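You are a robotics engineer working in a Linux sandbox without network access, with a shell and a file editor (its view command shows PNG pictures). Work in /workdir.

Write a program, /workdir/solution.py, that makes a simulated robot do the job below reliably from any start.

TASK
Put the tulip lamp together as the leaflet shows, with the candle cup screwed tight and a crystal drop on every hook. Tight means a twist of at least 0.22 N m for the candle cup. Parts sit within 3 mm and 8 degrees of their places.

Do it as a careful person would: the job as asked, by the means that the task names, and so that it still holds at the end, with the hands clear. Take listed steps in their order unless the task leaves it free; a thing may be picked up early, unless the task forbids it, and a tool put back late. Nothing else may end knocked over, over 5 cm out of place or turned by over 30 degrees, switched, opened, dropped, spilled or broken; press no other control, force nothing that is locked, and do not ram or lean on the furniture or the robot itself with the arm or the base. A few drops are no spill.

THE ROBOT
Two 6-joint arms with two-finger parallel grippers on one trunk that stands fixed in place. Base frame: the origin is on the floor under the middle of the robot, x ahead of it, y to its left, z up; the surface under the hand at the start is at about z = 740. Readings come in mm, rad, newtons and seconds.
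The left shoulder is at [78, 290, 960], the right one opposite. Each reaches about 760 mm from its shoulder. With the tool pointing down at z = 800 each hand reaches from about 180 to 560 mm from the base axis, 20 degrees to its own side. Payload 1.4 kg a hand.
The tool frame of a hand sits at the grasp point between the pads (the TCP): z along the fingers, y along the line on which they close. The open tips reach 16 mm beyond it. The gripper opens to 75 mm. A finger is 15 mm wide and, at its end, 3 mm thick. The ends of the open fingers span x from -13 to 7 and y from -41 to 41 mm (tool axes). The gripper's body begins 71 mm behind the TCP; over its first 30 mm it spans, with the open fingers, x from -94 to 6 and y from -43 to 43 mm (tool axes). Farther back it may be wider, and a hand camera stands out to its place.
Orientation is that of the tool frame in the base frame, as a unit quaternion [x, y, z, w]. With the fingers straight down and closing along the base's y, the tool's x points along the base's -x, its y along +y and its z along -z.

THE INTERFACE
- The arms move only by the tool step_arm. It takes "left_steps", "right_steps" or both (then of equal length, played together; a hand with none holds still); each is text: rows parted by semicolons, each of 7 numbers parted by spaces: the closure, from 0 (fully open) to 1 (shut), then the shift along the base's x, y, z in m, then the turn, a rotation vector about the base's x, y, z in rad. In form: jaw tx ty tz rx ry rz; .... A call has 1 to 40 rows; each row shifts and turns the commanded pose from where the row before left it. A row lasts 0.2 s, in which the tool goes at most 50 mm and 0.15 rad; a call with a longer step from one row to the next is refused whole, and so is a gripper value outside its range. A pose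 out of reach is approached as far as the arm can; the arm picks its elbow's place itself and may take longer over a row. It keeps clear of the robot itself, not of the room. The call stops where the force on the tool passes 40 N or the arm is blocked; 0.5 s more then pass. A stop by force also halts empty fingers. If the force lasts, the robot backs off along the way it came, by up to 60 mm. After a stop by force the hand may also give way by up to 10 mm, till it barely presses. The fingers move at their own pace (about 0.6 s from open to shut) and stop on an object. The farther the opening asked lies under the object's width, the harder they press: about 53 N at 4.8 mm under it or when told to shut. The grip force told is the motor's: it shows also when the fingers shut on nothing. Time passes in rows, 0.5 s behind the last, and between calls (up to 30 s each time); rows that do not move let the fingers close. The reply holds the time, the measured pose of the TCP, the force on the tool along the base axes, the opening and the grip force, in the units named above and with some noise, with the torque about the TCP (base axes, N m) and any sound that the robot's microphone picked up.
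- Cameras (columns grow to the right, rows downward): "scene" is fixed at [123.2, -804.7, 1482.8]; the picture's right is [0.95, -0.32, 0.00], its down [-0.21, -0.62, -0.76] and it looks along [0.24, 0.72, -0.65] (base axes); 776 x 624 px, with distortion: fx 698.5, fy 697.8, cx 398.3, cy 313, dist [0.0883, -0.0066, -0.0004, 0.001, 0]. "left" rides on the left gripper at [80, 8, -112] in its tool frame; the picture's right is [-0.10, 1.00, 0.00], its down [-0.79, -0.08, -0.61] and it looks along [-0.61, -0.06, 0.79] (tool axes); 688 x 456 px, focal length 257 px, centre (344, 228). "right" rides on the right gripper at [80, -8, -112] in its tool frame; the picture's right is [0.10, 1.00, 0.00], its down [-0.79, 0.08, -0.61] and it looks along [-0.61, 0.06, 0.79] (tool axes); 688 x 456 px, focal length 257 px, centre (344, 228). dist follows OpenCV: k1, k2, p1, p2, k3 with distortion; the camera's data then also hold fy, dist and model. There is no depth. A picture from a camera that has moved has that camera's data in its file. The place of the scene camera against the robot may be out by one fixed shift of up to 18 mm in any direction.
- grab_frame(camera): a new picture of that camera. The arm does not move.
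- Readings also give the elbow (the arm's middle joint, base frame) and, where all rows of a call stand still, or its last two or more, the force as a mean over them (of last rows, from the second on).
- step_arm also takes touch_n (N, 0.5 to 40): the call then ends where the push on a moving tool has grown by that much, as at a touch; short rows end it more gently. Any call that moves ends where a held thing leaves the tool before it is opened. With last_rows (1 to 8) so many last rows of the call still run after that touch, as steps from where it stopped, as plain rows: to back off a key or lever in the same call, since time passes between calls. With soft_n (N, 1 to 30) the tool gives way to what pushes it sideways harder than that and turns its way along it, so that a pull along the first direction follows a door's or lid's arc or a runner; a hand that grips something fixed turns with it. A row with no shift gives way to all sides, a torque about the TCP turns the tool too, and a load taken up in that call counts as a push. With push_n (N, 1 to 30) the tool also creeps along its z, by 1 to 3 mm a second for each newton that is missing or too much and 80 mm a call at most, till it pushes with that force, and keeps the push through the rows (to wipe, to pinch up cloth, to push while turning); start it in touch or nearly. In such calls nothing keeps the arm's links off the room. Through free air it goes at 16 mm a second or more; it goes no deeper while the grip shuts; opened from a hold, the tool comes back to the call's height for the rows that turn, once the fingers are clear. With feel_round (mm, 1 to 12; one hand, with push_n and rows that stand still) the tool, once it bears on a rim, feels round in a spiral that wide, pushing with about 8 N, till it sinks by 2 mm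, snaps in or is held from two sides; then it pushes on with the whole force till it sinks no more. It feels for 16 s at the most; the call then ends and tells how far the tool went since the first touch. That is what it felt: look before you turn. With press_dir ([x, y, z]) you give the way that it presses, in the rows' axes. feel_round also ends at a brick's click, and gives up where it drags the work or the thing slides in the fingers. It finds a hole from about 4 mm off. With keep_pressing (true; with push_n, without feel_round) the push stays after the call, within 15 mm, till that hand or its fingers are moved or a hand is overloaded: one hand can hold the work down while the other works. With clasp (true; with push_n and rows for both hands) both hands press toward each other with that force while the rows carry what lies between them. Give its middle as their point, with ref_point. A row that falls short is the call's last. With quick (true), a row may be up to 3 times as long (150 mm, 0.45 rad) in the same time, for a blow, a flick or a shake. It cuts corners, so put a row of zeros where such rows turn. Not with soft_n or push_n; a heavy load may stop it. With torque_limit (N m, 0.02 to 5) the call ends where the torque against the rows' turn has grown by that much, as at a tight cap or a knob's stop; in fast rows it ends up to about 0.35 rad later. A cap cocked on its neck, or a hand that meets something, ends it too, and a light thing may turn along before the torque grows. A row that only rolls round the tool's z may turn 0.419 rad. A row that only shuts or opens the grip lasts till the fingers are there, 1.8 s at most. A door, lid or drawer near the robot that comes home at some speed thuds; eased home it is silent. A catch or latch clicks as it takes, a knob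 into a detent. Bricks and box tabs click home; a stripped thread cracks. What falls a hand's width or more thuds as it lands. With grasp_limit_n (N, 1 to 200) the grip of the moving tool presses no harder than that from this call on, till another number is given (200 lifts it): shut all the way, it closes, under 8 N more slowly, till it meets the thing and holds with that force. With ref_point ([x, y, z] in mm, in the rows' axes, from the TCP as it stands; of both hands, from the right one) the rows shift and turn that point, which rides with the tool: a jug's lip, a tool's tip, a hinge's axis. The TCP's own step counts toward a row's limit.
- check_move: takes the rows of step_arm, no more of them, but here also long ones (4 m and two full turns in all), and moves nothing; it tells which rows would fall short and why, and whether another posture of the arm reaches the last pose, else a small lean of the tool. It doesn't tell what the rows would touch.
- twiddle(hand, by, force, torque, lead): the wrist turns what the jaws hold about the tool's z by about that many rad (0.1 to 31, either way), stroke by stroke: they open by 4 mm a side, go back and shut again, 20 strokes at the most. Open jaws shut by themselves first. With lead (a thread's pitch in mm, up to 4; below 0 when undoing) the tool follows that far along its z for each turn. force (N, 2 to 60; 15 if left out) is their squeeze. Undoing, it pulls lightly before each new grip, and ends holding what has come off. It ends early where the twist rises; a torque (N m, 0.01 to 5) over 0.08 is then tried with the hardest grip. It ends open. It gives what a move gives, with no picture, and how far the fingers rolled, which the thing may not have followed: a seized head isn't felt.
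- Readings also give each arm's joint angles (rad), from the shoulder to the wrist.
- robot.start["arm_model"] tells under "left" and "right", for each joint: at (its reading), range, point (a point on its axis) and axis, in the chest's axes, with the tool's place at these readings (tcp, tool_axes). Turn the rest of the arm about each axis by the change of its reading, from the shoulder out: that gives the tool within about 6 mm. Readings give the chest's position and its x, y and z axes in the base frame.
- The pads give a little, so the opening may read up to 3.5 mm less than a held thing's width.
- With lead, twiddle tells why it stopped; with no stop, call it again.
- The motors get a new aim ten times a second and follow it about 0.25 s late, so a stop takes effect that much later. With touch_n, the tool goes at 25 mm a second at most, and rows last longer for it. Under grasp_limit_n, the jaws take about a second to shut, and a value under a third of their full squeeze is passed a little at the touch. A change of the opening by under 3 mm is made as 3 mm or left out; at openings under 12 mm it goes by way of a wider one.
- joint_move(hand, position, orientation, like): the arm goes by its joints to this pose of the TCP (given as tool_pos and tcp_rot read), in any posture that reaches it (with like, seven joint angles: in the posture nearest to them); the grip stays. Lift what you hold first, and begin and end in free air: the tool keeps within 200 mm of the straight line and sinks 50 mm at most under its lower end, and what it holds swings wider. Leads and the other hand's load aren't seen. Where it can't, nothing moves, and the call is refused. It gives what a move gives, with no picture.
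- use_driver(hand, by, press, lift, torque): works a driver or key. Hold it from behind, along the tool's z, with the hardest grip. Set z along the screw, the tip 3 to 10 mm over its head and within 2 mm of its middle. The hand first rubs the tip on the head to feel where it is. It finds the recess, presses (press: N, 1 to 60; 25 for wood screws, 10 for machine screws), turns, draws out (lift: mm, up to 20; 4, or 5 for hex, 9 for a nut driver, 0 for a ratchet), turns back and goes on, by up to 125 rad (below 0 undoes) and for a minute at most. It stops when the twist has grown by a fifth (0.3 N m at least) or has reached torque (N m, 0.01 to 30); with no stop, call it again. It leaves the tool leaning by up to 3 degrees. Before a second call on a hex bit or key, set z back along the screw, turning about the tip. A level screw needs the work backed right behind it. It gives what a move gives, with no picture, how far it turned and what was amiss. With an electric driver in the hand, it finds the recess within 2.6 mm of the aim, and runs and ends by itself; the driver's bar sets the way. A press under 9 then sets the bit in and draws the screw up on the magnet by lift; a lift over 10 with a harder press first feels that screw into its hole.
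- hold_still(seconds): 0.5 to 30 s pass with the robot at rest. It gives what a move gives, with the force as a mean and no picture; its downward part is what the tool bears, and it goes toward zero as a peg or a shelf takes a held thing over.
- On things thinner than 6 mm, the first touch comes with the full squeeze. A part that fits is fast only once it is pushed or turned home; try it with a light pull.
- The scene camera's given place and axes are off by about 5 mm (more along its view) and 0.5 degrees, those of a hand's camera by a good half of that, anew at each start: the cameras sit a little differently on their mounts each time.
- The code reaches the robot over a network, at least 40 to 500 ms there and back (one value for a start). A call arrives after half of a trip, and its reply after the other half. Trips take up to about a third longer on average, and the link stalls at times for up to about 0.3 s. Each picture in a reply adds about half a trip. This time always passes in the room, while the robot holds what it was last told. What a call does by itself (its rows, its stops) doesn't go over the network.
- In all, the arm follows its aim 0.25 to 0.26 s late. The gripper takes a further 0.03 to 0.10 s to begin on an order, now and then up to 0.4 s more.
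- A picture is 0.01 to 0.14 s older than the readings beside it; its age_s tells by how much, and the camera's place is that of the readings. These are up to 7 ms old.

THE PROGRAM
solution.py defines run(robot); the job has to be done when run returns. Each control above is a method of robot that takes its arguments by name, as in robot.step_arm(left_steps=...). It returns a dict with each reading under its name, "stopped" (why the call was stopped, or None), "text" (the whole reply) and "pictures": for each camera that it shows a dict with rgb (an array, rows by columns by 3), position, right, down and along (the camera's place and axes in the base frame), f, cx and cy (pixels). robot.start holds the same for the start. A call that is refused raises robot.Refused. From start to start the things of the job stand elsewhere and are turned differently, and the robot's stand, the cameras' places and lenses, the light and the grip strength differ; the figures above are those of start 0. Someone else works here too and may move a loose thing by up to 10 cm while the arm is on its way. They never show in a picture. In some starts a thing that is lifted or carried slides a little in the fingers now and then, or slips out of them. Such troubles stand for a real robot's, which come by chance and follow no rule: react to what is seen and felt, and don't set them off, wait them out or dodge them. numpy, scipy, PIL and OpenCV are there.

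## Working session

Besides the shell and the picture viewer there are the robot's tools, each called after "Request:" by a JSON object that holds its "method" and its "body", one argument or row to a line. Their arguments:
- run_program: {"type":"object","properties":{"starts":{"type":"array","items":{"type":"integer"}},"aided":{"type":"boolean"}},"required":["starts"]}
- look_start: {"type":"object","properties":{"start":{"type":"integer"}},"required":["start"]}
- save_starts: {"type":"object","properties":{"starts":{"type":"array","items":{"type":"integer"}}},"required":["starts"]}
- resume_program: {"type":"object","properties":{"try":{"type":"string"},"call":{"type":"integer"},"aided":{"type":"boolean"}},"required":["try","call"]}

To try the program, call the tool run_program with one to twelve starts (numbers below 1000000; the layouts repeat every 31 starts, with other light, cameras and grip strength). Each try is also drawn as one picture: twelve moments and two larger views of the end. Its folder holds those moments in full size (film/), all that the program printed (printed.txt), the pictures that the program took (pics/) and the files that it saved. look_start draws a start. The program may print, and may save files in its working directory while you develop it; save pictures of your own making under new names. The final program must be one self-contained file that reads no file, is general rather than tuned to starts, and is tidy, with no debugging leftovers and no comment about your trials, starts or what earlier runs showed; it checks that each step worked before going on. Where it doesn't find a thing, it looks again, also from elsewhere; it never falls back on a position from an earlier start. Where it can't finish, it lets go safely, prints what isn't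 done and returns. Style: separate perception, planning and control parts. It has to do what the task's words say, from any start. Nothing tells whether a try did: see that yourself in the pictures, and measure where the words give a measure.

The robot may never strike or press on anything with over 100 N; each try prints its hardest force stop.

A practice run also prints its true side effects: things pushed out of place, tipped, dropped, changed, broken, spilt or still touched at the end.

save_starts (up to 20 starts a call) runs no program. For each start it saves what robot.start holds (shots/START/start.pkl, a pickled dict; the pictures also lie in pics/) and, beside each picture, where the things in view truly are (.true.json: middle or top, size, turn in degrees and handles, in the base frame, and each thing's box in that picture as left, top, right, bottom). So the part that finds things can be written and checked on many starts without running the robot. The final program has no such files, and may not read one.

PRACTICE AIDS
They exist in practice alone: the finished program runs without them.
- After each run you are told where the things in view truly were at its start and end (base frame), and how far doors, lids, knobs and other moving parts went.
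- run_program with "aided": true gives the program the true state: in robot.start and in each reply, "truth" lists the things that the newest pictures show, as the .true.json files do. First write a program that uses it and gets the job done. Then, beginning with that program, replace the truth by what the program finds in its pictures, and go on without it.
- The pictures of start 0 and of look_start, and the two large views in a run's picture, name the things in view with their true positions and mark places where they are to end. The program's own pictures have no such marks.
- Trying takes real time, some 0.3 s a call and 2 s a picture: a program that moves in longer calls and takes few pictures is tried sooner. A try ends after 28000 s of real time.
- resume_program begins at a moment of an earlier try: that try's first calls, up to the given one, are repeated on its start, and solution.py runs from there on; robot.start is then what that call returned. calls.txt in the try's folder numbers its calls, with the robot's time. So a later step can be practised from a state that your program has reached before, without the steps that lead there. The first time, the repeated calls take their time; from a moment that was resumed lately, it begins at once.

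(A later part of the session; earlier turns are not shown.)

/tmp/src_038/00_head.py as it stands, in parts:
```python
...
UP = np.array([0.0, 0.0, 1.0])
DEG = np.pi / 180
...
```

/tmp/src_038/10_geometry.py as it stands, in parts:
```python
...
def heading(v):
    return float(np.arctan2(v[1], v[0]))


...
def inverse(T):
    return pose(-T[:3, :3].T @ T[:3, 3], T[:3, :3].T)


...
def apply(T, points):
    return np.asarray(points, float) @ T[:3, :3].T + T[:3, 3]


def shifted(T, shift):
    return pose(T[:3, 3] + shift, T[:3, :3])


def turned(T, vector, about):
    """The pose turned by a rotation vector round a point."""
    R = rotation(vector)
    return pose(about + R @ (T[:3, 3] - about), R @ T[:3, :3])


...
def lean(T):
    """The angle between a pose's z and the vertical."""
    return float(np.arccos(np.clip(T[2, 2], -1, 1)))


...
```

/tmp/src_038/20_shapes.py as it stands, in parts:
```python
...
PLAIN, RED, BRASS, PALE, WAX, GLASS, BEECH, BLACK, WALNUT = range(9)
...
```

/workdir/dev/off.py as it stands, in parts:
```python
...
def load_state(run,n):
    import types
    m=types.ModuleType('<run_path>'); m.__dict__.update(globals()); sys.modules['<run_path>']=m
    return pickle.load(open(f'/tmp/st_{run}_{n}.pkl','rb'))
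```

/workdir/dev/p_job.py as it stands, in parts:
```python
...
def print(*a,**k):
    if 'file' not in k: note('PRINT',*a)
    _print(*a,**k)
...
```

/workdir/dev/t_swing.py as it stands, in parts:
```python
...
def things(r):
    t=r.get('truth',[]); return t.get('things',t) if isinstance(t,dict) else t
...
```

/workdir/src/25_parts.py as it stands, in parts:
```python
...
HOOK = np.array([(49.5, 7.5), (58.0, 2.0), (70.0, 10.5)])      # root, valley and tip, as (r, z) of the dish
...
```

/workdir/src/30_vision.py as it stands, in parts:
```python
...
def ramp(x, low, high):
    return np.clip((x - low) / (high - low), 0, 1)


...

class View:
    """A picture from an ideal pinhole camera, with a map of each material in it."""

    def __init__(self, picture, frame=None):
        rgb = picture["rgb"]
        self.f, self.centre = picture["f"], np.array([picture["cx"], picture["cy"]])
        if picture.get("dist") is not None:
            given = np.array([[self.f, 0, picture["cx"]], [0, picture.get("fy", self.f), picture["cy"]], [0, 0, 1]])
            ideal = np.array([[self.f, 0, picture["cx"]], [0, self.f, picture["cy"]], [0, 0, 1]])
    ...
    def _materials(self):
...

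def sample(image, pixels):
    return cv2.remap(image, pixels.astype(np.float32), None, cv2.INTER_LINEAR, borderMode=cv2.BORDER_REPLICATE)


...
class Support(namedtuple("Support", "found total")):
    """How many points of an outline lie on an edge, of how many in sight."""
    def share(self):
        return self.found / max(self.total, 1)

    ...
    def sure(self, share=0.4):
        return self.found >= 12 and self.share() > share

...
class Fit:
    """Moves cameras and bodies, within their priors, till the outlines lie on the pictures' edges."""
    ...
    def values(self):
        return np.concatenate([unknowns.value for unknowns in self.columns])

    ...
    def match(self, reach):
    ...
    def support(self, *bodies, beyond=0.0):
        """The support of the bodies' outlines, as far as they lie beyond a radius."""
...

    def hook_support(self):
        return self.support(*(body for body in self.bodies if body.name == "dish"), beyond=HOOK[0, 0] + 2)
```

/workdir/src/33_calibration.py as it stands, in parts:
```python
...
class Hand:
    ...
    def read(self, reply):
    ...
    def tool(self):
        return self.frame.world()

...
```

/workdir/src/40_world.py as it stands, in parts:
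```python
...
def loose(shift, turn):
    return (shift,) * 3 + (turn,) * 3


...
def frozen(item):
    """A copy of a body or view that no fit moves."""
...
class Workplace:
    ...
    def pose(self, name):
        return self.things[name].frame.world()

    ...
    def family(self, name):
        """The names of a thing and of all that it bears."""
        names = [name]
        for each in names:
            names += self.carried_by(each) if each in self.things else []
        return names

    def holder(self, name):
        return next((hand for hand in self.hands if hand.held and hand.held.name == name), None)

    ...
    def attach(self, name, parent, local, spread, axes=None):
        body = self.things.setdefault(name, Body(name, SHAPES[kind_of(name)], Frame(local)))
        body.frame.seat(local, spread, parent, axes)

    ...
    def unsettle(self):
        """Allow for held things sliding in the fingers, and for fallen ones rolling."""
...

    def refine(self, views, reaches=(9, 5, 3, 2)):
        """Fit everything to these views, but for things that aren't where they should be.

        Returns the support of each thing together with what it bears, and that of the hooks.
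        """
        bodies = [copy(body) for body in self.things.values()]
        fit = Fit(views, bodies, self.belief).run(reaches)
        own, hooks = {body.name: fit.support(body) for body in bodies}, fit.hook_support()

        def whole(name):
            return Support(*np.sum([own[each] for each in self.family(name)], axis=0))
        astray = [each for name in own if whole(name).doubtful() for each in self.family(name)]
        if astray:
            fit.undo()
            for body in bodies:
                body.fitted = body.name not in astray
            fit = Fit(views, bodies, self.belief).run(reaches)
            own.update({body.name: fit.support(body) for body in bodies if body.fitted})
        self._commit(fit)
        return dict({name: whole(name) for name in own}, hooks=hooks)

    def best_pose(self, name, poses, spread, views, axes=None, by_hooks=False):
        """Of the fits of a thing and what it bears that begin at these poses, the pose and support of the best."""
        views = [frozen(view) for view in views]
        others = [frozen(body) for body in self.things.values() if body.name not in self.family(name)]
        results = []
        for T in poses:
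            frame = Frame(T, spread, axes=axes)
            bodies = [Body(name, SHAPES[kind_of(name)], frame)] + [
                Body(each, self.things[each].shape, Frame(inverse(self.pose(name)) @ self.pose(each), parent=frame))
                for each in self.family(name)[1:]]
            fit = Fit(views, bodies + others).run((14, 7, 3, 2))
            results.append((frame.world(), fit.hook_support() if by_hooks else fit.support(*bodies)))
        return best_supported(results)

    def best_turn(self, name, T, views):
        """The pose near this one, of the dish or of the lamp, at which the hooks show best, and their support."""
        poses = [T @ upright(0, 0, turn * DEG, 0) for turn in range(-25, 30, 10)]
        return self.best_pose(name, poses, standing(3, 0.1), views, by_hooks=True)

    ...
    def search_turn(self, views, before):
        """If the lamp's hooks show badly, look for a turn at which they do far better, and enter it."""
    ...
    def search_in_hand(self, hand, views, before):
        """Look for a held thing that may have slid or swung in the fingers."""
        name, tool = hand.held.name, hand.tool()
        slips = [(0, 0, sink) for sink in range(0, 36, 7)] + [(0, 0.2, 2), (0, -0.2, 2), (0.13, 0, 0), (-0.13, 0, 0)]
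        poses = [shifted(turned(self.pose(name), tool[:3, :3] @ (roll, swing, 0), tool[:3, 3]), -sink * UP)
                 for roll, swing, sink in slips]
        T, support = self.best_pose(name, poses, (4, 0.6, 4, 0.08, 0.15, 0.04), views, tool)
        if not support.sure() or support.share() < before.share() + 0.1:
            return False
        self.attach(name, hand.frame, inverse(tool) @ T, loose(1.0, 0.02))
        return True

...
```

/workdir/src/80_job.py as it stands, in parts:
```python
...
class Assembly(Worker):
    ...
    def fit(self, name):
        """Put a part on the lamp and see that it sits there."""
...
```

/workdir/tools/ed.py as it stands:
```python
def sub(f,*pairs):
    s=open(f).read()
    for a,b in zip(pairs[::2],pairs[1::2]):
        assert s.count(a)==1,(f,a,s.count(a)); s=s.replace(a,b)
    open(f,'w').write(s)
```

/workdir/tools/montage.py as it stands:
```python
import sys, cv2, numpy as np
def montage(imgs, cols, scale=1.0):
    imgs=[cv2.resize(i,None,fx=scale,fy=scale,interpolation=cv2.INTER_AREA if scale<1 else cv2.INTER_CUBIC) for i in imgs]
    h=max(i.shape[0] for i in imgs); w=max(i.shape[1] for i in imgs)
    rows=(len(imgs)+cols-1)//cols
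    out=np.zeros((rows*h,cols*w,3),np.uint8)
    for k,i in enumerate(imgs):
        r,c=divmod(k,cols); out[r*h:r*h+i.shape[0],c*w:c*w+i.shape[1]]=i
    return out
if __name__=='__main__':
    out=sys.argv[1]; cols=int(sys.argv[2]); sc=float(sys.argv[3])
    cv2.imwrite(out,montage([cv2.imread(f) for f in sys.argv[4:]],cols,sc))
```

```bash
cd /workdir && sed -n 522,615p runs/045_start205/log.txt | cut -c1-250 | sed 's/| drop.*//'
```

```text
 410   985s  384c     trim L 0.92
 411   988s  384c    jaws L (0, 20) -> 18.9
 412   990s  384c    follow L miss[-2.  -0.4 -5.5] q[ 0  8  5 -2 -1  0] bias[ 1  4  6 -4  3  3] load[11  7  2  0] F[0 0 0] 
 413   990s  384c    look L sh:50/214 le:30/58 ca:83/72 | candle[254.9 158.3  38.1] lean1.6 TRUE c[253. 160.] z38.0 t1 ft0
 413   990s  385c   park R [..14]
 414   994s  385c    follow R miss[-3.2 -0.7  0.8] q[ -6   1  -3  15   0 -12] bias[ 1 -6  6 -7  2  6] load[0 0 0 0] F[1 0 0] 
 415   999s  385c   follow L miss[-4.5  2.2 -1.1] q[  0 -13  14   5  -2  -2] bias[ 1  0 11 -3  2  3] load[7 7 2 0] F[ 1 -1  1] 
 415   999s  385c   watch L [..4] Way0.0
 416  1004s  386c    follow R miss[-3.3  3.1 -4.1] q[17  5  3  4 14 -4] bias[ 6 -4  7 -5  7  5] load[0 0 0 0] F[0 0 1] 
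 416  1004s  386c  enter candle L -1.57
 418  1004s  387c   look LR fo:61/974 sh:52/193 di:62/581 cu:60/385 ca:72/108 ho:66/89 | candle[  4.4  -3.7 199. ] lean0.3 TRUE c[ 5. -3.] z199.0 t1 ft0
 419  1007s  387c   follow L miss[ 0.6 -0.6  0.7] q[ 1 -1  0 -4 -1 -5] bias[ 1 -1 11 -4  2  3] load[6 7 2 0] F[0 0 1] 
 421  1007s  387c   look LR fo:61/1083 sh:54/180 di:64/700 cu:58/362 ca:73/108 ho:69/95 | candle[ -1.3   1.3 186.4] lean0.9 TRUE c[1. 2.] z185.0 t1 ft0
 422  1009s  387c    nudge [-9.  -2.8] [-1.2 -0.2  0.6 -9.4 -3.5 -0.9]
 422  1009s  387c   trim L 0.36
 424  1009s  388c   look LR fo:62/1049 sh:50/184 di:64/671 cu:61/366 ca:67/108 ho:78/90 | candle[  1.1  -0.7 187.1] lean0.3 TRUE c[2. 0.] z186.0 t1 ft0
 425  1012s  388c    nudge [2.2 0.6] [ 0.2  0.1 -0.1  1.7  0.8  0. ]
 425  1012s  388c   trim L 0.16
 426  1014s  388c   follow L miss[-0.5  1.6  1. ] q[-3 -7  4  0  1  0] bias[ 1 -1 11 -3  3  3] load[6 6 1 0] F[ 0 -1  1] 
 428  1014s  389c    search_in_hand INHAND candle True 0.58
 428  1014s  390c   look LR fo:62/1245 sh:56/158 di:64/812 st:23/25 cu:63/358 ca:74/78 ho:72/103 | candle[  1.9  -1.5 161.5] lean5.3 TRUE c[2. 0.] z169.0 t3 ft0
 428  1014s  390c   !! enter the candle doesn't sit in the hand as it should
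 428  1014s  390c  !! fit the candle doesn't sit in the hand as it should
 428  1014s  390c PRINT Trouble: the candle doesn't sit in the hand as it should
 428  1014s  390c recover candle
 428  1014s  390c  back_out
 429  1020s  390c   follow L miss[ 2.1 -1.4  2.5] q[ 1 -1 -6 -5  1  0] bias[ 1 -1  9 -5  3  3] load[6 6 1 0] F[-1 -1 -1] 
 430  1020s  390c   jaws R (30,) -> 29.7
 432  1020s  391c   search_in_hand INHAND candle True 0.51
 432  1020s  391c  look LR fo:65/1012 sh:52/175 di:67/644 cu:61/357 ca:62/138 ho:77/89 | candle[  4.5  -1.6 198.3] lean12.4 TRUE c[0. 1.] z203.0 t4 ft0
 432  1020s  391c  seek foot
 432  1020s  392c   park L
 433  1027s  392c    follow L miss[-1.3  0.1  3.1] q[ -6 -11  -4   7  -5  -9] bias[-1 -5  8 -2  1  0] load[ 4  4 -1  0] F[-1  0 -1] 
 434  1031s  393c   follow R miss[0.1 2.3 2. ] q[  2   7 -21  20  -2   4] bias[ 6 -2  2  0  7  6] load[0 0 0 0] F[ 0 -1 -1] 
 437  1031s  397c    search foot True [373. 141.]
 437  1031s  397c   relocate foot True [373. 141. 740.]
 437  1031s  398c fit candle
 437  1031s  398c  bring candle
 437  1031s  398c   make_handy candle
 437  1031s  398c   pick_up candle
 437  1031s  398c   park R [..14]
 438  1041s  398c    follow R miss[-0.2 -1.9  0.6] q[-13  -2  -1  -2  -8 -11] bias[ 2 -3  1 -1  4  2] load[0 0 0 0] F[0 1 0] 
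 439  1045s  398c   follow L miss[-0.7 -1.5 -0.8] q[  5  -5  10 -10   3   7] bias[ 1 -7 11 -6  2  2] load[6 5 0 0] F[1 0 0] 
 439  1045s  398c   watch L [..4] Way0.0
 440  1050s  400c    follow R miss[-1.6  1.4 -1.8] q[ 9  5 -2  5  9  0] bias[ 5 -1  1  1  7  2] load[0 0 0 0] F[0 0 0] 
 440  1050s  400c  enter candle L -1.75
 442  1050s  400c   look LR fo:61/1251 sh:49/156 di:64/849 cu:58/337 ca:59/136 ho:73/105 | candle[  0.4   1.9 199.9] lean1.7 TRUE c[7. 1.] z202.0 t17 ft0
 443  1054s  400c   follow L miss[-1.2 -1.1 -1.9] q[ 4  0  7 -4  1  3] bias[ 1 -7 14 -7  2  2] load[6 5 0 0] F[0 0 1] 
 445  1054s  401c   look LR fo:63/1253 sh:50/158 di:67/849 st:21/17 cu:60/338 ca:63/131 ho:74/101 | candle[  0.6   0.7 189.4] lean0.4 TRUE c[ 6. -1.] z191.0 t15 ft0
 446  1056s  401c    nudge [-2.1 -4.1] [-2.1 -1.8  2.2 -2.6 -3.3  1.4]
 447  1058s  401c    nudge [-1.5 -3.7] [ 0.1  2.2 -1.3 -2.4 -2.6  0.4]
 448  1059s  401c    nudge [ 2.1 -0.8] [ 2.4 -0.1 -0.9  2.3  0.3 -1. ]
 449  1061s  401c    nudge [0.6 2.6] [ 0.9  0.  -0.  -0.1  0.2  0.6]
 450  1062s  401c    nudge [0.7 4.1] [ 0.8 -2.1  2.1 -1.4  2.2 -1.4]
 450  1062s  401c   trim L 0.59
 452  1062s  402c   look LR fo:65/1244 sh:51/158 di:69/837 st:27/17 cu:61/342 ca:61/132 ho:71/101 | candle[  1.   -0.5 189.5] lean0.4 TRUE c[ 6. -1.] z191.0 t15 ft0
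 452  1062s  402c   trim L 0.23
 453  1066s  402c   follow L miss[-0.  -0.1 -4.4] q[ 0  9  5 -5 -1 -1] bias[ 1 -7 14 -7  2  2] load[6 5 0 0] F[-1  1  1] 
 455  1066s  403c   look LR fo:64/1369 di:68/958 cu:54/324 ca:61/107 ho:70/115 | candle[ -2.    1.  178.2] lean4.9 TRUE c[ 6. -2.] z178.0 t18 ft0
 456  1070s  403c  follow L miss[-1.3  2.1 -9.8] q[-4 21  9 -2 -2  0] bias[ 1 -7 14 -7  2  2] load[7 6 1 0] F[1 1 5] 
 457  1072s  403c  follow L miss[ -2.5   0.5 -20.6] q[  1  41  26 -20  -2  -1] bias[ 1 -7 14 -7  2  2] load[7 6 1 0] F[-5  1 14] 
 457  1072s  403c  let_go L foot [..6]
 458  1073s  403c   jaws L (48,) -> 48.0
 460  1076s  403c   follow L miss[1.7 0.4 1.7] q[-3  0 -6  1  0 -1] bias[ 1 -7 11 -7  2  2] load[0 0 0 0] F[0 0 0] 
 462  1076s  404c  look LR fo:66/1689 di:70/1109 st:22/49 cu:63/323 dr1:71/190 dr5:85/161 dr6:76/207 ho:74/108 | candle[  4.8  -3.3 171. ] lean1.1 TRUE c[ 7. -3.] z171.0 t11 ft0 
 462  1076s  404c  !! fit the candle doesn't sit in its place
 462  1076s  404c PRINT Trouble: the candle doesn't sit in its place
 462  1076s  404c recover candle
 462  1076s  404c  back_out
 463  1079s  404c   jaws L (48,) -> 48.0
 464  1080s  404c   jaws R (30,) -> 29.7
 464  1080s  404c  seek candle
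 465  1085s  405c   follow L miss[ 0.7  0.8 -0.6] q[ -9   7  -3   3 -11 -14] bias[-2 -4 10 -6 -2 -2] load[0 0 0 0] F[0 0 0] 
 466  1089s  406c   follow R miss[-0.2 -0.4  0.2] q[-3  0  0  2 -9  1] bias[ 4 -1  1  2  4  3] load[0 0 0 0] F[-1  0  0] 
 469  1089s  412c    search foot True [373. 141.]
 469  1089s  412c   relocate foot True [373. 141. 740.]
 469  1089s  412c    search candle False 
 469  1089s  412c   relocate candle True [372. 141. 917.]
 469  1089s  413c  seek foot
 472  1089s  420c    search foot True [373. 141.]
 472  1089s  420c   relocate foot True [373. 141. 740.]
 472  1089s  421c fit candle
 472  1089s  421c  bring candle
 472  1089s  421c   make_handy candle
 472  1089s  421c   pick_up candle
 472  1089s  421c    approach candle Pick(left,tilt35,az0) [..1]
 473  1107s  421c     jaws L (48,) -> 48.0
 473  1107s  421c     park R [..18]
 474  1111s  421c      follow R miss[-1.4  0.1  0.7] q[-3 -2 -1  5  1 11] bias[ 3 -2  0  3  4  3] load[0 0 0 0] F[0 0 0] 
 475  1115s  422c     follow L miss[ 1.9 -1.   3. ] q[  1   5 -16   6   3   7] bias[-2 -2  5 -4 -1  0] load[0 0 0 0] F[0 0 0] 
 476  1115s  422c     look L fo:70/800 di:72/490 st:31/14 cu:62/160 ho:88/64 | candle[ -1.8   0.1 173.3] lean11.9 TRUE c[ 7. -3.] z171.0 t11 ft0 
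 477  1118s  422c     follow L miss[-2.1  0.3 -0.3] q[ 1 -2  2  6 -1  6] bias[-2 -3  6 -2 -1  2] load[0 0 0 0] F[0 0 0] 
 478  1118s  422c     look L fo:69/795 di:70/449 st:31/16 cu:64/194 ho:82/56 | candle[ -1.9   0.  173.3] lean12.0 TRUE c[ 7. -3.] z171.0 t11 ft0 
 479  1120s  422c     follow L miss[-0.9  0.3 -0.5] q[ 1 -7 11 -8  2  0] bias[-2 -5 10 -5 -1  2] load[0 0 0 0] F[ 0  0 -1] 
```

```bash
cd /workdir && python3 dev/ov.py 045_start205 3.2 4 423,candle,70 424,candle,70 427,candle,70 428,candle,70 441,candle,70 442,candle,70 451,candle,70 452,candle,70
```

```text
(no output)
```

View /workdir/view/m.png

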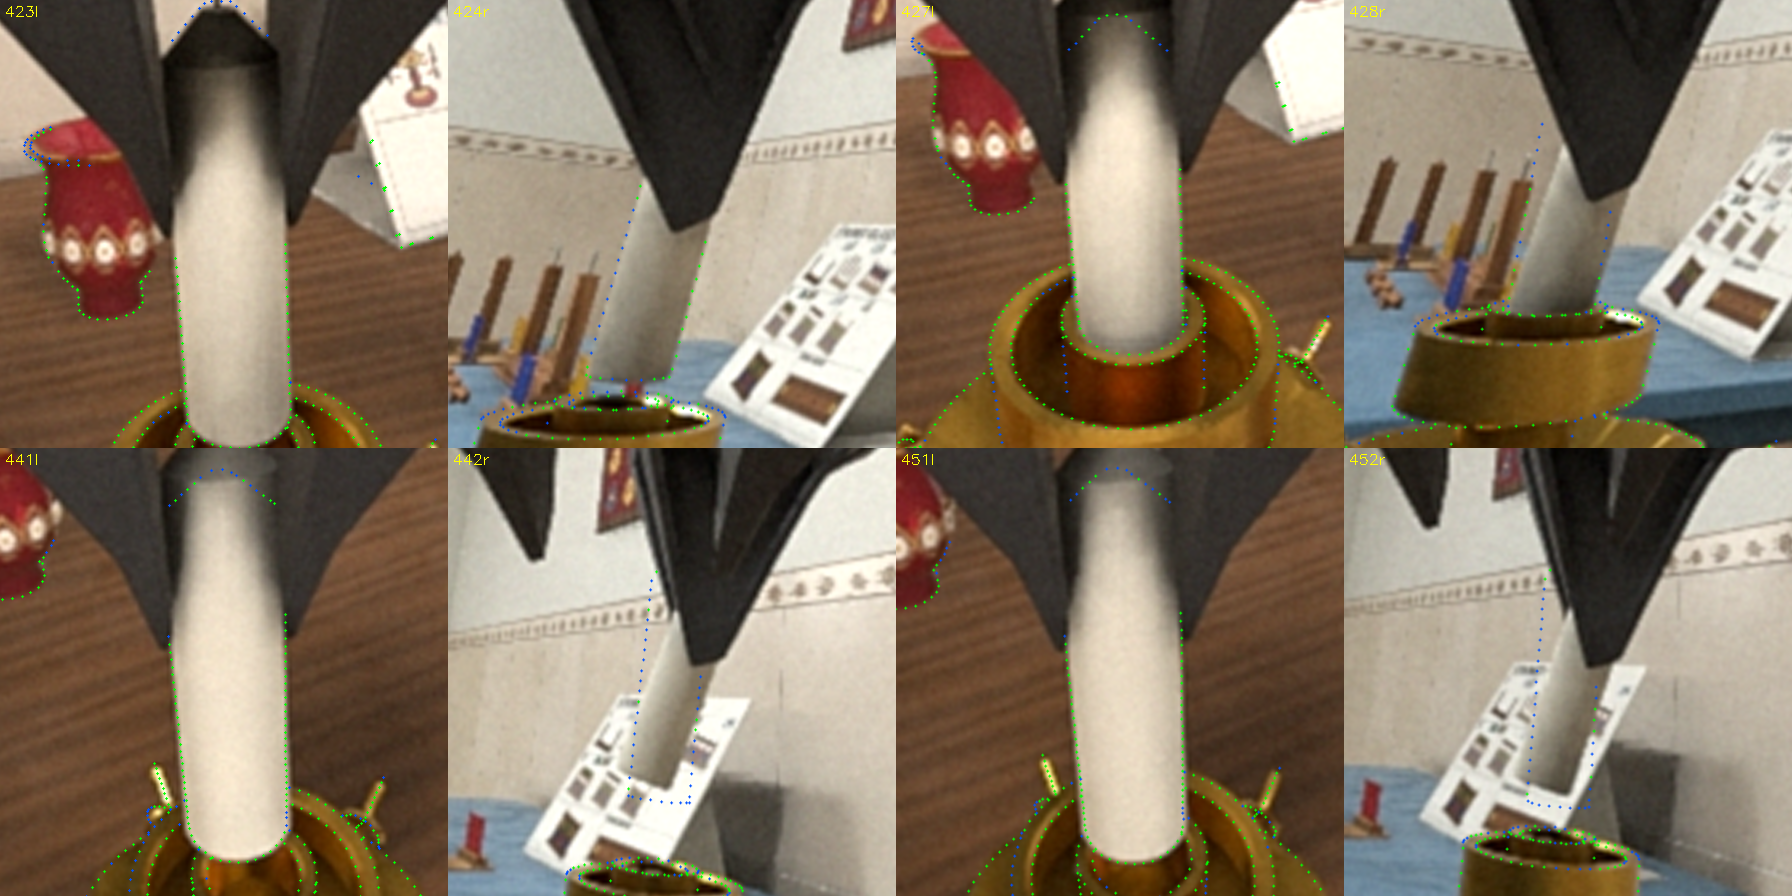

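```bash
cd /workdir && sed -n 78,150p src/30_vision.py; python3 dev/replay.py 045_start205 424 428 432 442; python3 dev/replay.py 045_start198 302; grep -h "INHAND.*True" runs/04[0125]*/log.txt | cut -c1-100
```

```text
        self.frame = frame or Frame(camera_pose(picture))
        self.rgb = cv2.GaussianBlur(rgb.astype(np.float32), (0, 0), 0.6)
        self.corner = np.array(rgb.shape[1::-1]) - 1
        self.maps = self._materials()
        self.screens = []

    def _materials(self):
        smooth = cv2.GaussianBlur(self.rgb, (0, 0), 0.5) + 4
        light = smooth.mean(2)
        u, v = np.log(smooth[..., 0] / smooth[..., 1]), np.log(smooth[..., 1] / smooth[..., 2])
        table = (u > 0.24) & (u < 0.6) & (np.abs(v - 1.1 * u) < 0.15) & (light > 20)
        table_light = np.median(light[table]) if table.sum() > 2000 else 60.0
        maps = np.zeros((WALNUT + 1,) + light.shape, np.float32)
        maps[WALNUT] = table
        maps[RED] = ramp(u - v, 0.15, 0.6)
        maps[BRASS] = ramp(v - 1.15 * u, 0.08, 0.4)
        maps[PALE] = ramp(u + v, 0.62, 0.3) * ramp(light / table_light, 0.6, 1.0)
        maps[WAX] = ramp(2 * u - v, 0.25, 0.13) * ramp(v, 0.45, 0.3) * ramp(light / table_light, 0.45, 0.9)
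        maps[GLASS] = ramp(u + v, 0.55, 0.15)
        maps[BEECH] = ramp(light / table_light, 0.7, 1.7) * ramp(u + v, 0.4, 0.55) * ramp(np.abs(v - 1.3 * u), 0.3, 0.15)
        maps[BLACK] = ramp(u + v, 0.5, 0.25) * ramp(light / table_light, 1.6, 1.1)
        return maps

    def project(self, points):
        local = apply(inverse(self.frame.world()), points)
        depth = np.maximum(local[..., 2], 1e-3)
        return self.centre + self.f * local[..., :2] / depth[..., None] - 0.5, local[..., 2]

    def ray(self, pixel):
        T = self.frame.world()
        return T[:3, 3], T[:3, :3] @ np.r_[(pixel + 0.5 - self.centre) / self.f, 1]

    def on_level(self, pixel, z):
        eye, ray = self.ray(pixel)
        return eye + ray * (z - eye[2]) / min(ray[2], -1e-3)

    def visible_outline(self, body, others, spacing=3.0):
        """The part of a body's outline that shows, in its own frame, with pixels and normals."""
        T, eye = body.frame.world(), self.frame.world()[:3, 3]
        local_eye = apply(inverse(T), eye)
        scale = max(np.linalg.norm(local_eye - body.shape.middle), 80) / self.f
        lines = body.shape.outline(local_eye, spacing * scale)
        pixel, depth = self.project(apply(T, lines.point))
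        lines = chosen(lines, (depth > 20) & (pixel > 3).all(1) & (pixel < self.corner - 3).all(1))
        world = apply(T, lines.point)
        pixel, depth = self.project(world)
        tangent = unit(self.project(apply(T, lines.point + 0.01 * unit(lines.along)))[0] - pixel)
        normal = np.c_[tangent[:, 1], -tangent[:, 0]]
        outward = self.project(apply(T, lines.point + 0.01 * unit(lines.out)))[0] - pixel
        normal *= np.where((normal * outward).sum(1) < 0, -1, 1)[:, None]
        shows = ~body.shape.hides(local_eye, lines.point)
        for other in others + self.screens:
            tested, back = shows & (other is not body), inverse(other.frame.world())
            if other.name == "trunk" and tested.any():          # its place is known roughly, but it is grey all over
                tested &= sample(self.maps[GLASS], pixel[None])[0] > 0.5
            if tested.any():
                shows[tested] = ~other.shape.hides(apply(back, eye), apply(back, world[tested]))
        return chosen(lines, shows), pixel[shows], normal[shows], (lines.radius * self.f / depth)[shows]

    def find_edges(self, lines, pixel, normal, half_width, reach):
        """Along each normal, the offset of the edge that best suits the materials, and its strength."""
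        pad = 2 * int(np.ceil(half_width.max())) + 6
        steps = np.arange(-2 * reach - pad, 2 * reach + pad + 1) / 2
        track = pixel[:, None] + steps[:, None] * normal[:, None]
        sideways = np.c_[-normal[:, 1], normal[:, 0]][:, None]
        colour = np.mean([sample(self.rgb, track + k * sideways) for k in (-1, 0, 1)], axis=0)
        maps = np.array([sample(m, track) for m in self.maps[:WALNUT]])
        rows = np.arange(len(pixel))
        inner, outer = maps[lines.inner, rows], maps[lines.outer, rows]
        slope = np.zeros_like(colour)
        slope[:, 1:-1] = colour[:, 2:] - colour[:, :-2]
        light = cv2.blur(colour.mean(2), (13, 1)) + 20

saved
saved
 468  1218s  291c     search_in_hand INHAND shade True 0.35
  82   174s   43c     search_in_hand INHAND dish True 0.44
 100   191s   73c     search_in_hand INHAND dish True 0.42
 430  1026s  247c     search_in_hand INHAND candle True 0.43
  88   198s   72c     search_in_hand INHAND dish True 0.52
 441  1157s  325c    search_in_hand INHAND candle True 0.57
 444  1082s  320c     search_in_hand INHAND shade True 0.28
 641  1207s  373c    search_in_hand INHAND candle True 0.57
  98   214s  260c     search_in_hand INHAND dish True 0.44
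 480  1089s  371c     search_in_hand INHAND shade True 0.20
 114   280s  223c    search_in_hand INHAND stem True 0.43
 120   293s  225c    search_in_hand INHAND stem True 0.33
 123   299s  227c    search_in_hand INHAND stem True 0.22
 129   311s  229c    search_in_hand INHAND stem True 0.31
 136   322s  232c   search_in_hand INHAND stem True 0.27
 440  1082s  372c     search_in_hand INHAND shade True 0.42
  88   168s  147c     search_in_hand INHAND dish True 0.34
 428  1014s  389c    search_in_hand INHAND candle True 0.58
 432  1020s  391c   search_in_hand INHAND candle True 0.51
 506  1126s  392c     search_in_hand INHAND shade True 0.38
```

```bash
cd /workdir && grep -n "def load_state" -A14 dev/off.py; for d in runs/04[0125]_start*; do n=$(grep -A12 "enter candle" $d/log.txt | grep "look LR" | sed -n 2p | awk '{print $1}'); [ -n "$n" ] && echo "${d#runs/} $n"; done > /tmp/candle_list; wc -l /tmp/candle_list; time (cat /tmp/candle_list | xargs -P2 -L1 sh -c 'timeout 100 python3 dev/replay.py $0 $1 2>&1 | tail -1' | sort | uniq -c)
```

```text
82:def load_state(run,n):
83-    import types
84-    m=types.ModuleType('<run_path>'); m.__dict__.update(globals()); sys.modules['<run_path>']=m
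85-    return pickle.load(open(f'/tmp/st_{run}_{n}.pkl','rb'))
31 /tmp/candle_list
     31 saved
real	1m31.414s
user	2m52.700s
sys	0m5.803s
```

```bash
cd /workdir && python3 - <<'EOF'
import sys; sys.path.insert(0,'tools')
from ed import sub
sub('src/40_world.py','''        if not support.sure() or support.share() < before.share() + 0.1:
            return False
        self.attach(name, hand.frame''','''        if not support.sure(max(before.share() + 0.1, 0.4)) or support.found < before.found + 12:
            return False
        self.attach(name, hand.frame''',
'''hooks = {body.name: fit.support(body) for body in bodies}, fit.hook_support()''','''hooks = {body.name: fit.support(body) for body in bodies}, self.hook_support(fit)''',
'''fit.hook_support() if by_hooks''','''self.hook_support(fit) if by_hooks''',
'''    def refine(self, views, reaches=(9, 5, 3, 2)):''','''    def hook_support(self, fit):
        """The support of what shows the dish's turn: its hooks and the drops on them."""
        dish, drops = ([body for body in fit.bodies if body.name in names] for names in (["dish"], self.family("dish")[1:]))
        return Support(*np.add(fit.support(*dish, beyond=HOOK[0, 0] + 2), fit.support(*drops)))

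    def refine(self, views, reaches=(9, 5, 3, 2)):''')
sub('src/30_vision.py','''
    def hook_support(self):
        return self.support(*(body for body in self.bodies if body.name == "dish"), beyond=HOOK[0, 0] + 2)
''','')
EOF
./build.sh; cat > /tmp/ca.py <<'EOF'
exec(open('/workdir/dev/off.py').read())
import copy as cp
L=[l.split() for l in open('/tmp/candle_list')]+[['045_start205','424']]
def look(place,views,hand):
    place.unsettle(); s=place.refine(views)
    if s['candle'].share()<0.58 and place.search_in_hand(hand,views,s['candle']): s=place.refine(views)
    return s['candle']
def load(run,n):
    A,V=load_state(run,int(n)); V=V[-2:]
    for v in V: v.maps=v._materials()
    for h in A.place.hands: h.calibration.stops=h.kinematics.range
    return A.place,V,A.place.holder('candle')
def trial(verbose=False):
    out=[]
    for run,n in L:
        place,V,hand=load(run,n)
        if hand is None: continue
        s=look(place,V,hand); ref=inverse(place.pose('foot'))@place.pose('candle')
        per=[Fit([v],[frozen(b) for b in place.things.values()]) for v in V]
        for f in per: f.match(2)
        per=[f.support(*[b for b in f.bodies if b.name=='candle']) for f in per]
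        if V[0] is not None and hand.name=='right': per=per[::-1]
        errs=[]
        for swing,sink in ((.2,0),(-.2,0),(0.08,3),(-.08,-3),(0,-8)):
            place,V,hand=load(run,n); tool=hand.tool()
            T=shifted(turned(place.pose('candle'),tool[:3,:3]@(0,swing,0),tool[:3,3]),-sink*UP)
            place.attach('candle',hand.frame,inverse(tool)@T,loose(1,.02))
            look(place,V,hand); T=inverse(place.pose('foot'))@place.pose('candle')
            errs.append(max(np.linalg.norm(apply(T,p)-apply(ref,p)) for p in (0*UP,50*UP)))
        out.append([s.share(),per[0].share(),per[1].share(),per[1].total]+errs)
        if verbose: print(run,np.round(out[-1],2),np.round(ref[:3,3],1),round(lean(ref)/DEG,1))
    out=np.array(out); print('share %.2f own %.2f side %.2f (min %.2f)'%(*out[:,:3].mean(0),out[:,2].min()),'bad>2.5:',(out[:,4:]>2.5).sum(0),'of',len(out))
EOF
cat /tmp/ca.py > /tmp/c.py; echo "np.set_printoptions(suppress=True,linewidth=200); trial(True)" >> /tmp/c.py; time python3 /tmp/c.py
```

```text
2808 solution.py
040_start131 [0.75 0.   0.   0.   4.6  4.87 5.06 0.62 0.09] [ -0.1   0.2 186.8] 0.2
040_start138 [0.6  0.   0.   0.   1.57 2.63 0.48 0.41 0.11] [  4.3  -1.  188.5] 0.3
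040_start140 [0.54 0.   0.   0.   1.69 1.76 0.51 0.35 0.15] [ -0.5   2.5 189.1] 0.6
040_start141 [0.74 0.   0.   0.   0.36 1.   1.4  0.45 0.46] [ -0.4  -0.4 185.6] 1.3
040_start142 [0.51 0.   0.   0.   0.4  3.72 0.25 0.21 0.47] [ -2.2  -0.  185.7] 1.2
040_start144 [0.69 0.   0.   0.   1.18 1.62 0.39 0.29 0.08] [  1.4   3.  189.8] 0.3
040_start146 [0.71 0.   0.   0.   1.47 1.57 0.31 0.26 0.11] [ -0.8   0.7 188.6] 0.6
041_start149 [0.71 0.   0.   0.   1.97 1.35 3.74 0.66 0.88] [  2.3   3.6 189.2] 2.1
041_start150 [0.5  0.   0.   0.   7.13 5.21 3.98 0.42 0.13] [  2.5   0.1 186.3] 0.0
041_start151 [0.76 0.   0.   0.   1.19 1.05 0.73 0.53 0.45] [  0.3   2.  184.8] 0.2
041_start152 [0.54 0.   0.   0.   2.62 1.92 7.09 0.81 0.76] [ -0.2  -0.8 190.4] 1.3
041_start153 [0.48 0.   0.   0.   0.1  0.73 0.08 0.08 0.08] [  3.3   0.9 188.4] 0.8
041_start154 [0.75 0.   0.   0.   0.12 1.15 0.36 0.27 0.07] [  0.3  -1.2 187.6] 0.4
041_start176 [0.34 0.   0.   0.   3.16 5.2  0.99 0.69 8.36] [  1.3   0.2 187.9] 0.9
042_start155 [0.75 0.   0.   0.   1.1  2.51 0.52 0.45 2.08] [  1.6   4.5 187.2] 0.3
042_start160 [0.72 0.   0.   0.   1.36 1.98 0.53 0.46 0.1 ] [ -2.7   0.3 185.7] 0.2
042_start162 [0.7  0.   0.   0.   2.45 2.09 0.57 0.47 5.38] [  2.5  -0.8 186.3] 0.4
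042_start163 [0.74 0.   0.   0.   1.49 2.07 0.55 0.82 1.72] [ -0.2  -0.6 189.7] 0.2
042_start167 [0.67 0.   0.   0.   0.73 0.67 0.38 0.25 0.38] [  0.8  -1.4 188.4] 0.1
042_start174 [0.7  0.   0.   0.   6.6  5.48 5.11 0.5  6.6 ] [  1.7   0.4 187.9] 0.7
042_start179 [0.73 0.   0.   0.   1.   0.83 0.62 0.52 0.27] [  2.8   3.4 186. ] 0.4
042_start185 [0.76 0.   0.   0.   1.38 2.18 0.7  0.87 0.16] [  2.1  -1.2 186.3] 0.2
045_start186 [0.77 0.   0.   0.   1.   0.98 0.58 0.49 0.17] [ -1.6   3.8 187. ] 0.4
045_start187 [0.45 0.   0.   0.   1.5  0.26 0.49 0.43 0.12] [  1.   -1.7 186.4] 0.3
045_start191 [0.7  0.   0.   0.   1.29 2.17 0.47 0.43 0.07] [  2.1  -2.3 185.8] 0.4
045_start194 [0.74 0.   0.   0.   4.94 1.6  0.49 0.27 0.12] [ -1.9  -2.3 185.2] 0.5
045_start198 [0.6  0.   0.   0.   2.09 1.63 1.69 0.43 0.16] [  0.6   1.3 191.5] 0.6
045_start200 [0.53 0.   0.   0.   2.65 2.94 0.92 0.81 0.41] [  1.7   0.1 185.7] 0.3
045_start205 [0.74 0.   0.   0.   0.42 2.51 0.53 0.54 0.45] [ -1.9   0.1 186.4] 0.9
045_start209 [0.38 0.   0.   0.   1.57 3.02 0.56 2.88 0.12] [  1.7  -0.6 185.2] 0.6
045_start216 [0.77 0.   0.   0.   0.09 1.9  0.68 0.6  0.16] [  1.9  -0.8 188.1] 0.1
045_start205 [0.67 0.   0.   0.   0.12 2.23 0.42 0.49 0.32] [  1.3   0.2 187.1] 0.3
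share 0.65 own 0.00 side 0.00 (min 0.00) bad>2.5: [ 7 10  5  1  3] of 32
real	2m16.867s
user	2m54.528s
sys	0m3.183s
```

```bash
cd /workdir && cat /tmp/ca.py > /tmp/c.py; cat >> /tmp/c.py <<'EOF'
place,V,hand=load(*L[0])
s=look(place,V,hand)
f=Fit([V[0]],[frozen(b) for b in place.things.values()]); f.match(2)
print([(b.name,b.fitted) for b in f.bodies],[(m.body.name,len(m.point)) for m in f.matches])
print(f.support(*[b for b in f.bodies if b.name=='candle']))
EOF
python3 /tmp/c.py; grep -n "class Body" -A8 src/*.py
```

```text
[('foot', False), ('shade', False), ('dish', False), ('rack', False), ('leaflet', False), ('stem', False), ('cup', False), ('block', False), ('candle', False), ('drop 1', False), ('drop 2', False), ('drop 3', False), ('drop 4', False), ('drop 5', False), ('drop 6', False)] []
Support(found=0, total=0)
src/30_vision.py:52:class Body:
src/30_vision.py-53-    """A shape at a frame. One that isn't `fitted` only hides others."""
src/30_vision.py-54-
src/30_vision.py-55-    def __init__(self, name, shape, frame, fitted=True):
src/30_vision.py-56-        self.name, self.shape, self.frame, self.fitted = name, shape, frame, fitted
src/30_vision.py-57-
src/30_vision.py-58-
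src/30_vision.py-59-def ramp(x, low, high):
src/30_vision.py-60-    return np.clip((x - low) / (high - low), 0, 1)
```

```bash
cd /workdir && sed -i 's/\[frozen(b) for b in place.things.values()\]/list(place.things.values())/' /tmp/ca.py && cat > /tmp/variants.py <<'EOF'
import inspect,textwrap,re
SRC=open('/workdir/src/30_vision.py').read()
def variant(*pairs):
    s=SRC[SRC.index('class View'):SRC.index('def sample(')]
    for a,b in zip(pairs[::2],pairs[1::2]):
        assert a in s,a; s=s.replace(a,b)
    g=dict(globals()); exec(s,g)
    for k in ('_materials','find_edges'): setattr(View,k,getattr(g['View'],k))
np.set_printoptions(suppress=True,linewidth=200)
EOF
cat /tmp/ca.py /tmp/variants.py > /tmp/c1.py; cp /tmp/c1.py /tmp/c2.py
cat >> /tmp/c1.py <<'EOF'
variant('wire | (lines.inner == GLASS)[:, None]','wire | np.isin(lines.inner, (GLASS, WAX))[:, None]'); trial(True)
EOF
cat >> /tmp/c2.py <<'EOF'
variant('wire | (lines.inner == GLASS)[:, None]','wire | np.isin(lines.inner, (GLASS, WAX))[:, None]',' * ramp(light / table_light, 0.45, 0.9)',' * ramp(light / table_light, 0.2, 0.5)'); trial(True)
EOF
export OMP_NUM_THREADS=1; (python3 /tmp/c1.py > /tmp/o1 & python3 /tmp/c2.py > /tmp/o2; wait); cat /tmp/o1; tail -1 /tmp/o2
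```

```text
040_start131 [ 0.85  0.97  0.6  38.    8.29  1.74  0.73  0.74  0.64] [  0.    0.5 186.5] 0.9
040_start138 [ 0.71  0.81  0.48 35.    2.42  2.76  0.56  0.57  0.25] [  4.6  -0.9 188.1] 0.3
040_start140 [ 0.61  0.73  0.34 38.    1.86  1.76  0.58  0.37  0.15] [ -0.4   2.8 188.8] 0.9
040_start141 [ 0.79  0.97  0.43 38.    7.8   0.72  5.39  0.39  0.41] [ -0.6  -0.4 185.5] 1.6
040_start142 [ 0.58  0.51  0.75 38.    0.17  4.83  0.26  0.15  0.2 ] [ -2.2  -0.  185.6] 1.4
040_start144 [ 0.76  0.85  0.58 37.    0.81  1.02  0.48  0.7   0.86] [  2.4   3.  189. ] 2.6
040_start146 [ 0.8   0.96  0.52 35.    0.21  0.91  0.47  0.29  0.33] [ -0.7   1.4 188. ] 1.9
041_start149 [ 0.75  0.91  0.39 37.    0.51  1.37  0.83  0.64  0.98] [  2.3   3.6 189.2] 2.2
041_start150 [ 0.6   0.65  0.49 37.    0.8   1.45  3.54  0.66  0.77] [  2.8   0.7 185.8] 1.5
041_start151 [ 0.75  0.83  0.6  39.    0.96  1.18  0.59  0.66  0.49] [  0.3   2.  184.8] 0.2
041_start152 [ 0.6   0.75  0.3  37.    1.88  1.62  5.93  0.7   1.38] [ -0.2  -1.1 190.2] 2.0
041_start153 [ 0.55  0.48  0.71 49.    0.13  2.78  0.11  0.17  0.12] [  3.3   1.  188.4] 0.7
041_start154 [ 0.89  0.96  0.72 37.    8.27  0.93  0.32  0.33  0.11] [  0.6  -1.  187.2] 0.8
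041_start176 [ 0.4   0.48  0.21 35.    3.72  5.77  0.81  1.03  0.61] [  1.4   0.2 187.5] 0.6
042_start155 [ 0.76  0.87  0.54 38.    2.25  3.26  0.48  0.51  1.92] [  1.6   4.4 187.2] 0.3
042_start160 [ 0.82  0.92  0.59 35.    2.03  2.45  0.79  0.49  0.13] [ -2.8   0.1 185.4] 0.2
042_start162 [ 0.8   0.97  0.42 36.    0.33  1.34  0.67  0.58  0.52] [  2.3  -0.1 185.8] 1.6
042_start163 [ 0.77  0.93  0.51 38.    0.16  2.33  0.38  0.43  2.88] [ -0.2  -0.6 189.8] 0.5
042_start167 [ 0.76  0.72  0.8  37.    0.66  0.65  0.31  0.21  0.14] [  0.8  -1.4 188.2] 0.2
042_start174 [ 0.76  0.93  0.43 37.    5.44  1.25  5.09  0.5   0.3 ] [  1.9   0.5 187.8] 1.0
042_start179 [ 0.73  0.89  0.43 37.    0.2   0.78  0.63  0.5   0.2 ] [  2.8   3.4 186. ] 0.4
042_start185 [ 0.88  0.97  0.68 40.    9.64  1.79  0.66  0.93  7.55] [  2.6  -1.2 186. ] 0.9
045_start186 [ 0.77  0.89  0.53 36.    1.01  0.94  0.57  0.47  0.13] [ -1.6   3.8 187. ] 0.4
045_start187 [ 0.54  0.53  0.58 34.    1.4   4.39  0.51  0.44  0.18] [  1.   -1.7 186.3] 0.7
045_start191 [ 0.8   0.89  0.6  35.    2.64  2.48  0.51  0.52  0.09] [  2.4  -2.5 185.5] 0.6
045_start194 [ 0.84  0.98  0.57 36.    5.66  0.8   0.42  0.31  0.12] [ -1.6  -2.4 184.9] 0.2
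045_start198 [ 0.7   0.71  0.72 37.    1.23  1.56  0.31  0.31  0.18] [  0.6   1.3 191.4] 0.3
045_start200 [ 0.61  0.76  0.26 36.    3.08  2.94  0.98  0.88  0.53] [  1.6   0.5 185.4] 0.6
045_start205 [ 0.87  0.98  0.66 35.    9.55  1.83  0.77  0.83  1.03] [ -1.3   0.3 185.9] 0.4
045_start209 [ 0.43  0.5   0.29 36.    0.8   2.39  0.66  2.69  0.86] [  1.8  -1.4 186.3] 3.0
045_start216 [ 0.87  0.98  0.66 39.    6.76  1.47  0.66  0.76  0.27] [  2.1  -0.4 187.8] 0.9
045_start205 [ 0.8   0.97  0.43 35.   11.92  1.52  0.54  0.56  0.39] [  1.9   0.5 186.6] 1.0
share 0.72 own 0.82 side 0.53 (min 0.21) bad>2.5: [12  7  4  1  2] of 32
share 0.72 own 0.82 side 0.52 (min 0.21) bad>2.5: [11  7  0  1  1] of 32
```

```bash
cd /workdir && cat /tmp/ca.py > /tmp/c.py; cat >> /tmp/c.py <<'EOF'
place,V,hand=load('045_start205',428)
place.unsettle(); s=place.refine(V); print(s['candle'],place.search_in_hand(hand,V,s['candle']))
T=inverse(place.pose('foot'))@place.pose('candle'); print(T[:3,3],lean(T)/DEG)
place,V,hand=load('045_start198',302)
place.unsettle(); s=place.refine(V); print({k:(round(v.share(),2),v.total) for k,v in s.items()},place.search_turn(V,s['hooks']))
T,sup=place.best_turn('foot',place.pose('foot'),V); print(sup,(heading(T[:,0])-heading(place.pose('foot')[:,0]))/DEG)
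EOF
python3 /tmp/c.py; sed -n 255,290p runs/045_start216/log.txt | cut -c1-200 | sed 's/| cup.*//';  sed -n 560,585p runs/045_start186/log.txt | cut -c1-200 | sed 's/| candle.*//'
```

```text
Support(found=np.float64(45.74827194213867), total=np.float64(79.0)) False
[ -2.88  -2.16 170.3 ] 3.7068826129153227
{'foot': (np.float64(0.65), np.float64(1634.0)), 'shade': (np.float64(0.59), np.float64(131.0)), 'dish': (np.float64(0.72), np.float64(1021.0)), 'rack': (np.float64(0.72), np.float64(240.0)), 'leaflet': (np.float64(0.76), np.float64(68.0)), 'stem': (np.float64(0.53), np.float64(182.0)), 'cup': (np.float64(0.83), np.float64(100.0)), 'block': (np.float64(0.66), np.float64(15.0)), 'candle': (np.float64(0.85), np.float64(19.0)), 'drop 1': (np.float64(0.81), np.float64(366.0)), 'drop 2': (np.float64(0.0), np.int64(0)), 'drop 3': (np.float64(0.76), np.float64(82.0)), 'drop 4': (np.float64(0.77), np.float64(394.0)), 'drop 5': (np.float64(0.85), np.float64(67.0)), 'drop 6': (np.float64(0.75), np.float64(83.0)), 'hooks': (np.float64(0.75), np.float64(899.0))} False
Support(found=np.float64(679.4951438903809), total=np.float64(899.0)) -0.01710217692254254
 203   432s  159c   release_cup L 0.00
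 204   433s  159c    jaws L (75,) -> 75.0
 206   436s  160c  follow L miss[ 2.8 -1.3  2. ] q[  1   2 -12  -1  -1  -1] bias[-4 -1 -1 -2  1 -1] load[0 0 0 0] F[-1  1 -1] 
 206   436s  165c hang drop 3
 206   436s  165c  make_handy drop 3
 206   436s  176c  turn_lamp 0.00
 206   436s  176c  pick_up drop 3
 206   436s  178c   approach drop 3 Pick(right,tilt55,az0) [..1]
 207   455s  178c    jaws R (30,) -> 30.0
 208   459s  178c    follow R miss[ 0.1  0.1 -0.2] q[ -4   0   9 -17 -10   4] bias[ 4  0  4 -5  2  4] load[0 0 0 0] F[0 0 0] 
 209   459s  179c     search rack False 
 209   459s  179c    look R fo:57/199 ra:43/919 dr1:31/137 dr2:34/151 dr3:31/164 ho:39/23 
 209   459s  179c    !! approach the drop 3 isn't where it was
 209   459s  179c   !! pick_up the drop 3 isn't where it was
 209   459s  179c  !! hang the drop 3 isn't where it was
 209   459s  179c PRINT Trouble: the drop 3 isn't where it was
 209   459s  179c recover drop 3
 209   459s  179c  back_out
 210   460s  179c   jaws L (75,) -> 75.0
 211   461s  179c   jaws R (30,) -> 30.0
 211   461s  179c  seek drop 3
 211   461s  179c   park L
 212   465s  179c    follow L miss[-1.7 -0.3 -2.9] q[ -3  10   4   5  -4 -10] bias[-5  3  1 -1  0 -4] load[0 0 0 0] F[0 0 1] 
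 213   471s  180c   follow R miss[-0.8  0.9  0.1] q[ 1 -3  2  3 -1  0] bias[ 4 -1  4 -4  2  4] load[0 0 0 0] F[0 0 0] 
 216   471s  183c    search drop 3 False 
 216   471s  183c   relocate drop 3 True [ 378. -398.  746.]
 216   471s  184c  seek foot
 217   479s  185c   follow L miss[ 0.5 -1.5 -0.1] q[ 4  7 -9  7  0  3] bias[-4  5 -2  2  0 -3] load[0 0 0 0] F[0 0 0] 
 218   484s  185c   follow R miss[2.1 0.  0.8] q[ -4   9 -18  17   1   0] bias[ 3  2 -1  1  2  4] load[0 0 0 0] F[-1 -1  0] 
 221   484s  188c    search foot True [390. 159.]
 221   484s  188c   relocate foot True [390. 159. 740.]
 221   484s  189c hang drop 3
 221   484s  189c  make_handy drop 3
 221   484s  205c  turn_lamp 0.00
 221   484s  205c  pick_up drop 3
 221   484s  208c   approach drop 3 Pick(right,tilt55,az0) [..1]
 414  1060s  376c     !! approach the shade isn't where it was
 414  1060s  376c    !! pick_up the shade isn't where it was
 414  1060s  376c   !! bring the shade isn't where it was
 414  1060s  376c  !! fit the shade isn't where it was
 414  1060s  376c PRINT Trouble: the shade isn't where it was
 414  1060s  376c recover shade
 414  1060s  376c  back_out
 415  1062s  376c   jaws L (26,) -> 25.9
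 416  1063s  376c   jaws R (30,) -> 29.5
 416  1063s  376c  seek shade
 417  1068s  376c   follow L miss[-0.2  0.6  0.1] q[ 0 -1  1  1  3 -4] bias[ -3  -3 -13  15  -2  -4] load[0 0 0 0] F[-1  0  0] 
 417  1068s  376c   park R
 418  1072s  377c    follow R miss[ 0.9 -0.1 -2.9] q[  1   2  10 -12  -1  -1] bias[ 1 -1 -3  6  0 -1] load[0 0 0 0] F[-1 -1  0] 
 421  1072s  379c    search shade False 
 421  1072s  379c   relocate shade False [547. 202. 740.]
 421  1072s  379c   views_from [..4]
 421  1072s  379c    park R
 422  1079s  379c    follow L miss[ 0.8 -1.5  2.1] q[  1   3 -12   5  -3   5] bias[ -3  -2 -18  17  -3  -2] load[0 0 0 0] F[ 0  0 -1] 
 424  1082s  379c    follow L miss[-0.7 -1.4  0.5] q[ 3  0 -3  6 -1 -1] bias[ -2  -2 -19  19  -3  -2] load[0 0 0 0] F[ 1  0 -1] 
 426  1085s  379c    follow L miss[ 2.4  2.5 -0.5] q[-7  9 -6 -3  1 -6] bias[ -4   1 -21  18  -3  -4] load[0 0 0 0] F[ 0  0 -1] 
 428  1088s  379c    follow L miss[ 1.2  1.9 -2.2] q[ -5   6   4 -10   0  -9] bias[ -6   3 -19  14  -3  -7] load[0 0 0 0] F[ 0 -1  0] 
 429  1088s  379c    park L
 430  1091s  379c    follow R miss[1.2 0.7 2.5] q[ -1   7 -18  11  -1   5] bias[ 1  1 -9 10  0  0] load[0 0 0 0] F[-1 -1 -1] 
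 432  1094s  379c    follow R miss[0.6 0.1 0.7] q[ 0  4 -8  5 -2 -4] bias[  1   2 -11  12   0  -1] load[0 0 0 0] F[-2  0 -1] 
 434  1097s  379c    follow R miss[ 1.1  2.5 -2.7] q[ 8  8  3 -2  0 13] bias[  3   5 -10  11   0   3] load[0 0 0 0] F[ 0 -1  0] 
 436  1100s  379c    follow R miss[ 0.5 -1.1 -0.4] q[-3  1  0 -3  0 -8] bias[  2   6 -10  10   0   1] load[0 0 0 0] F[ 0 -1  0] 
```

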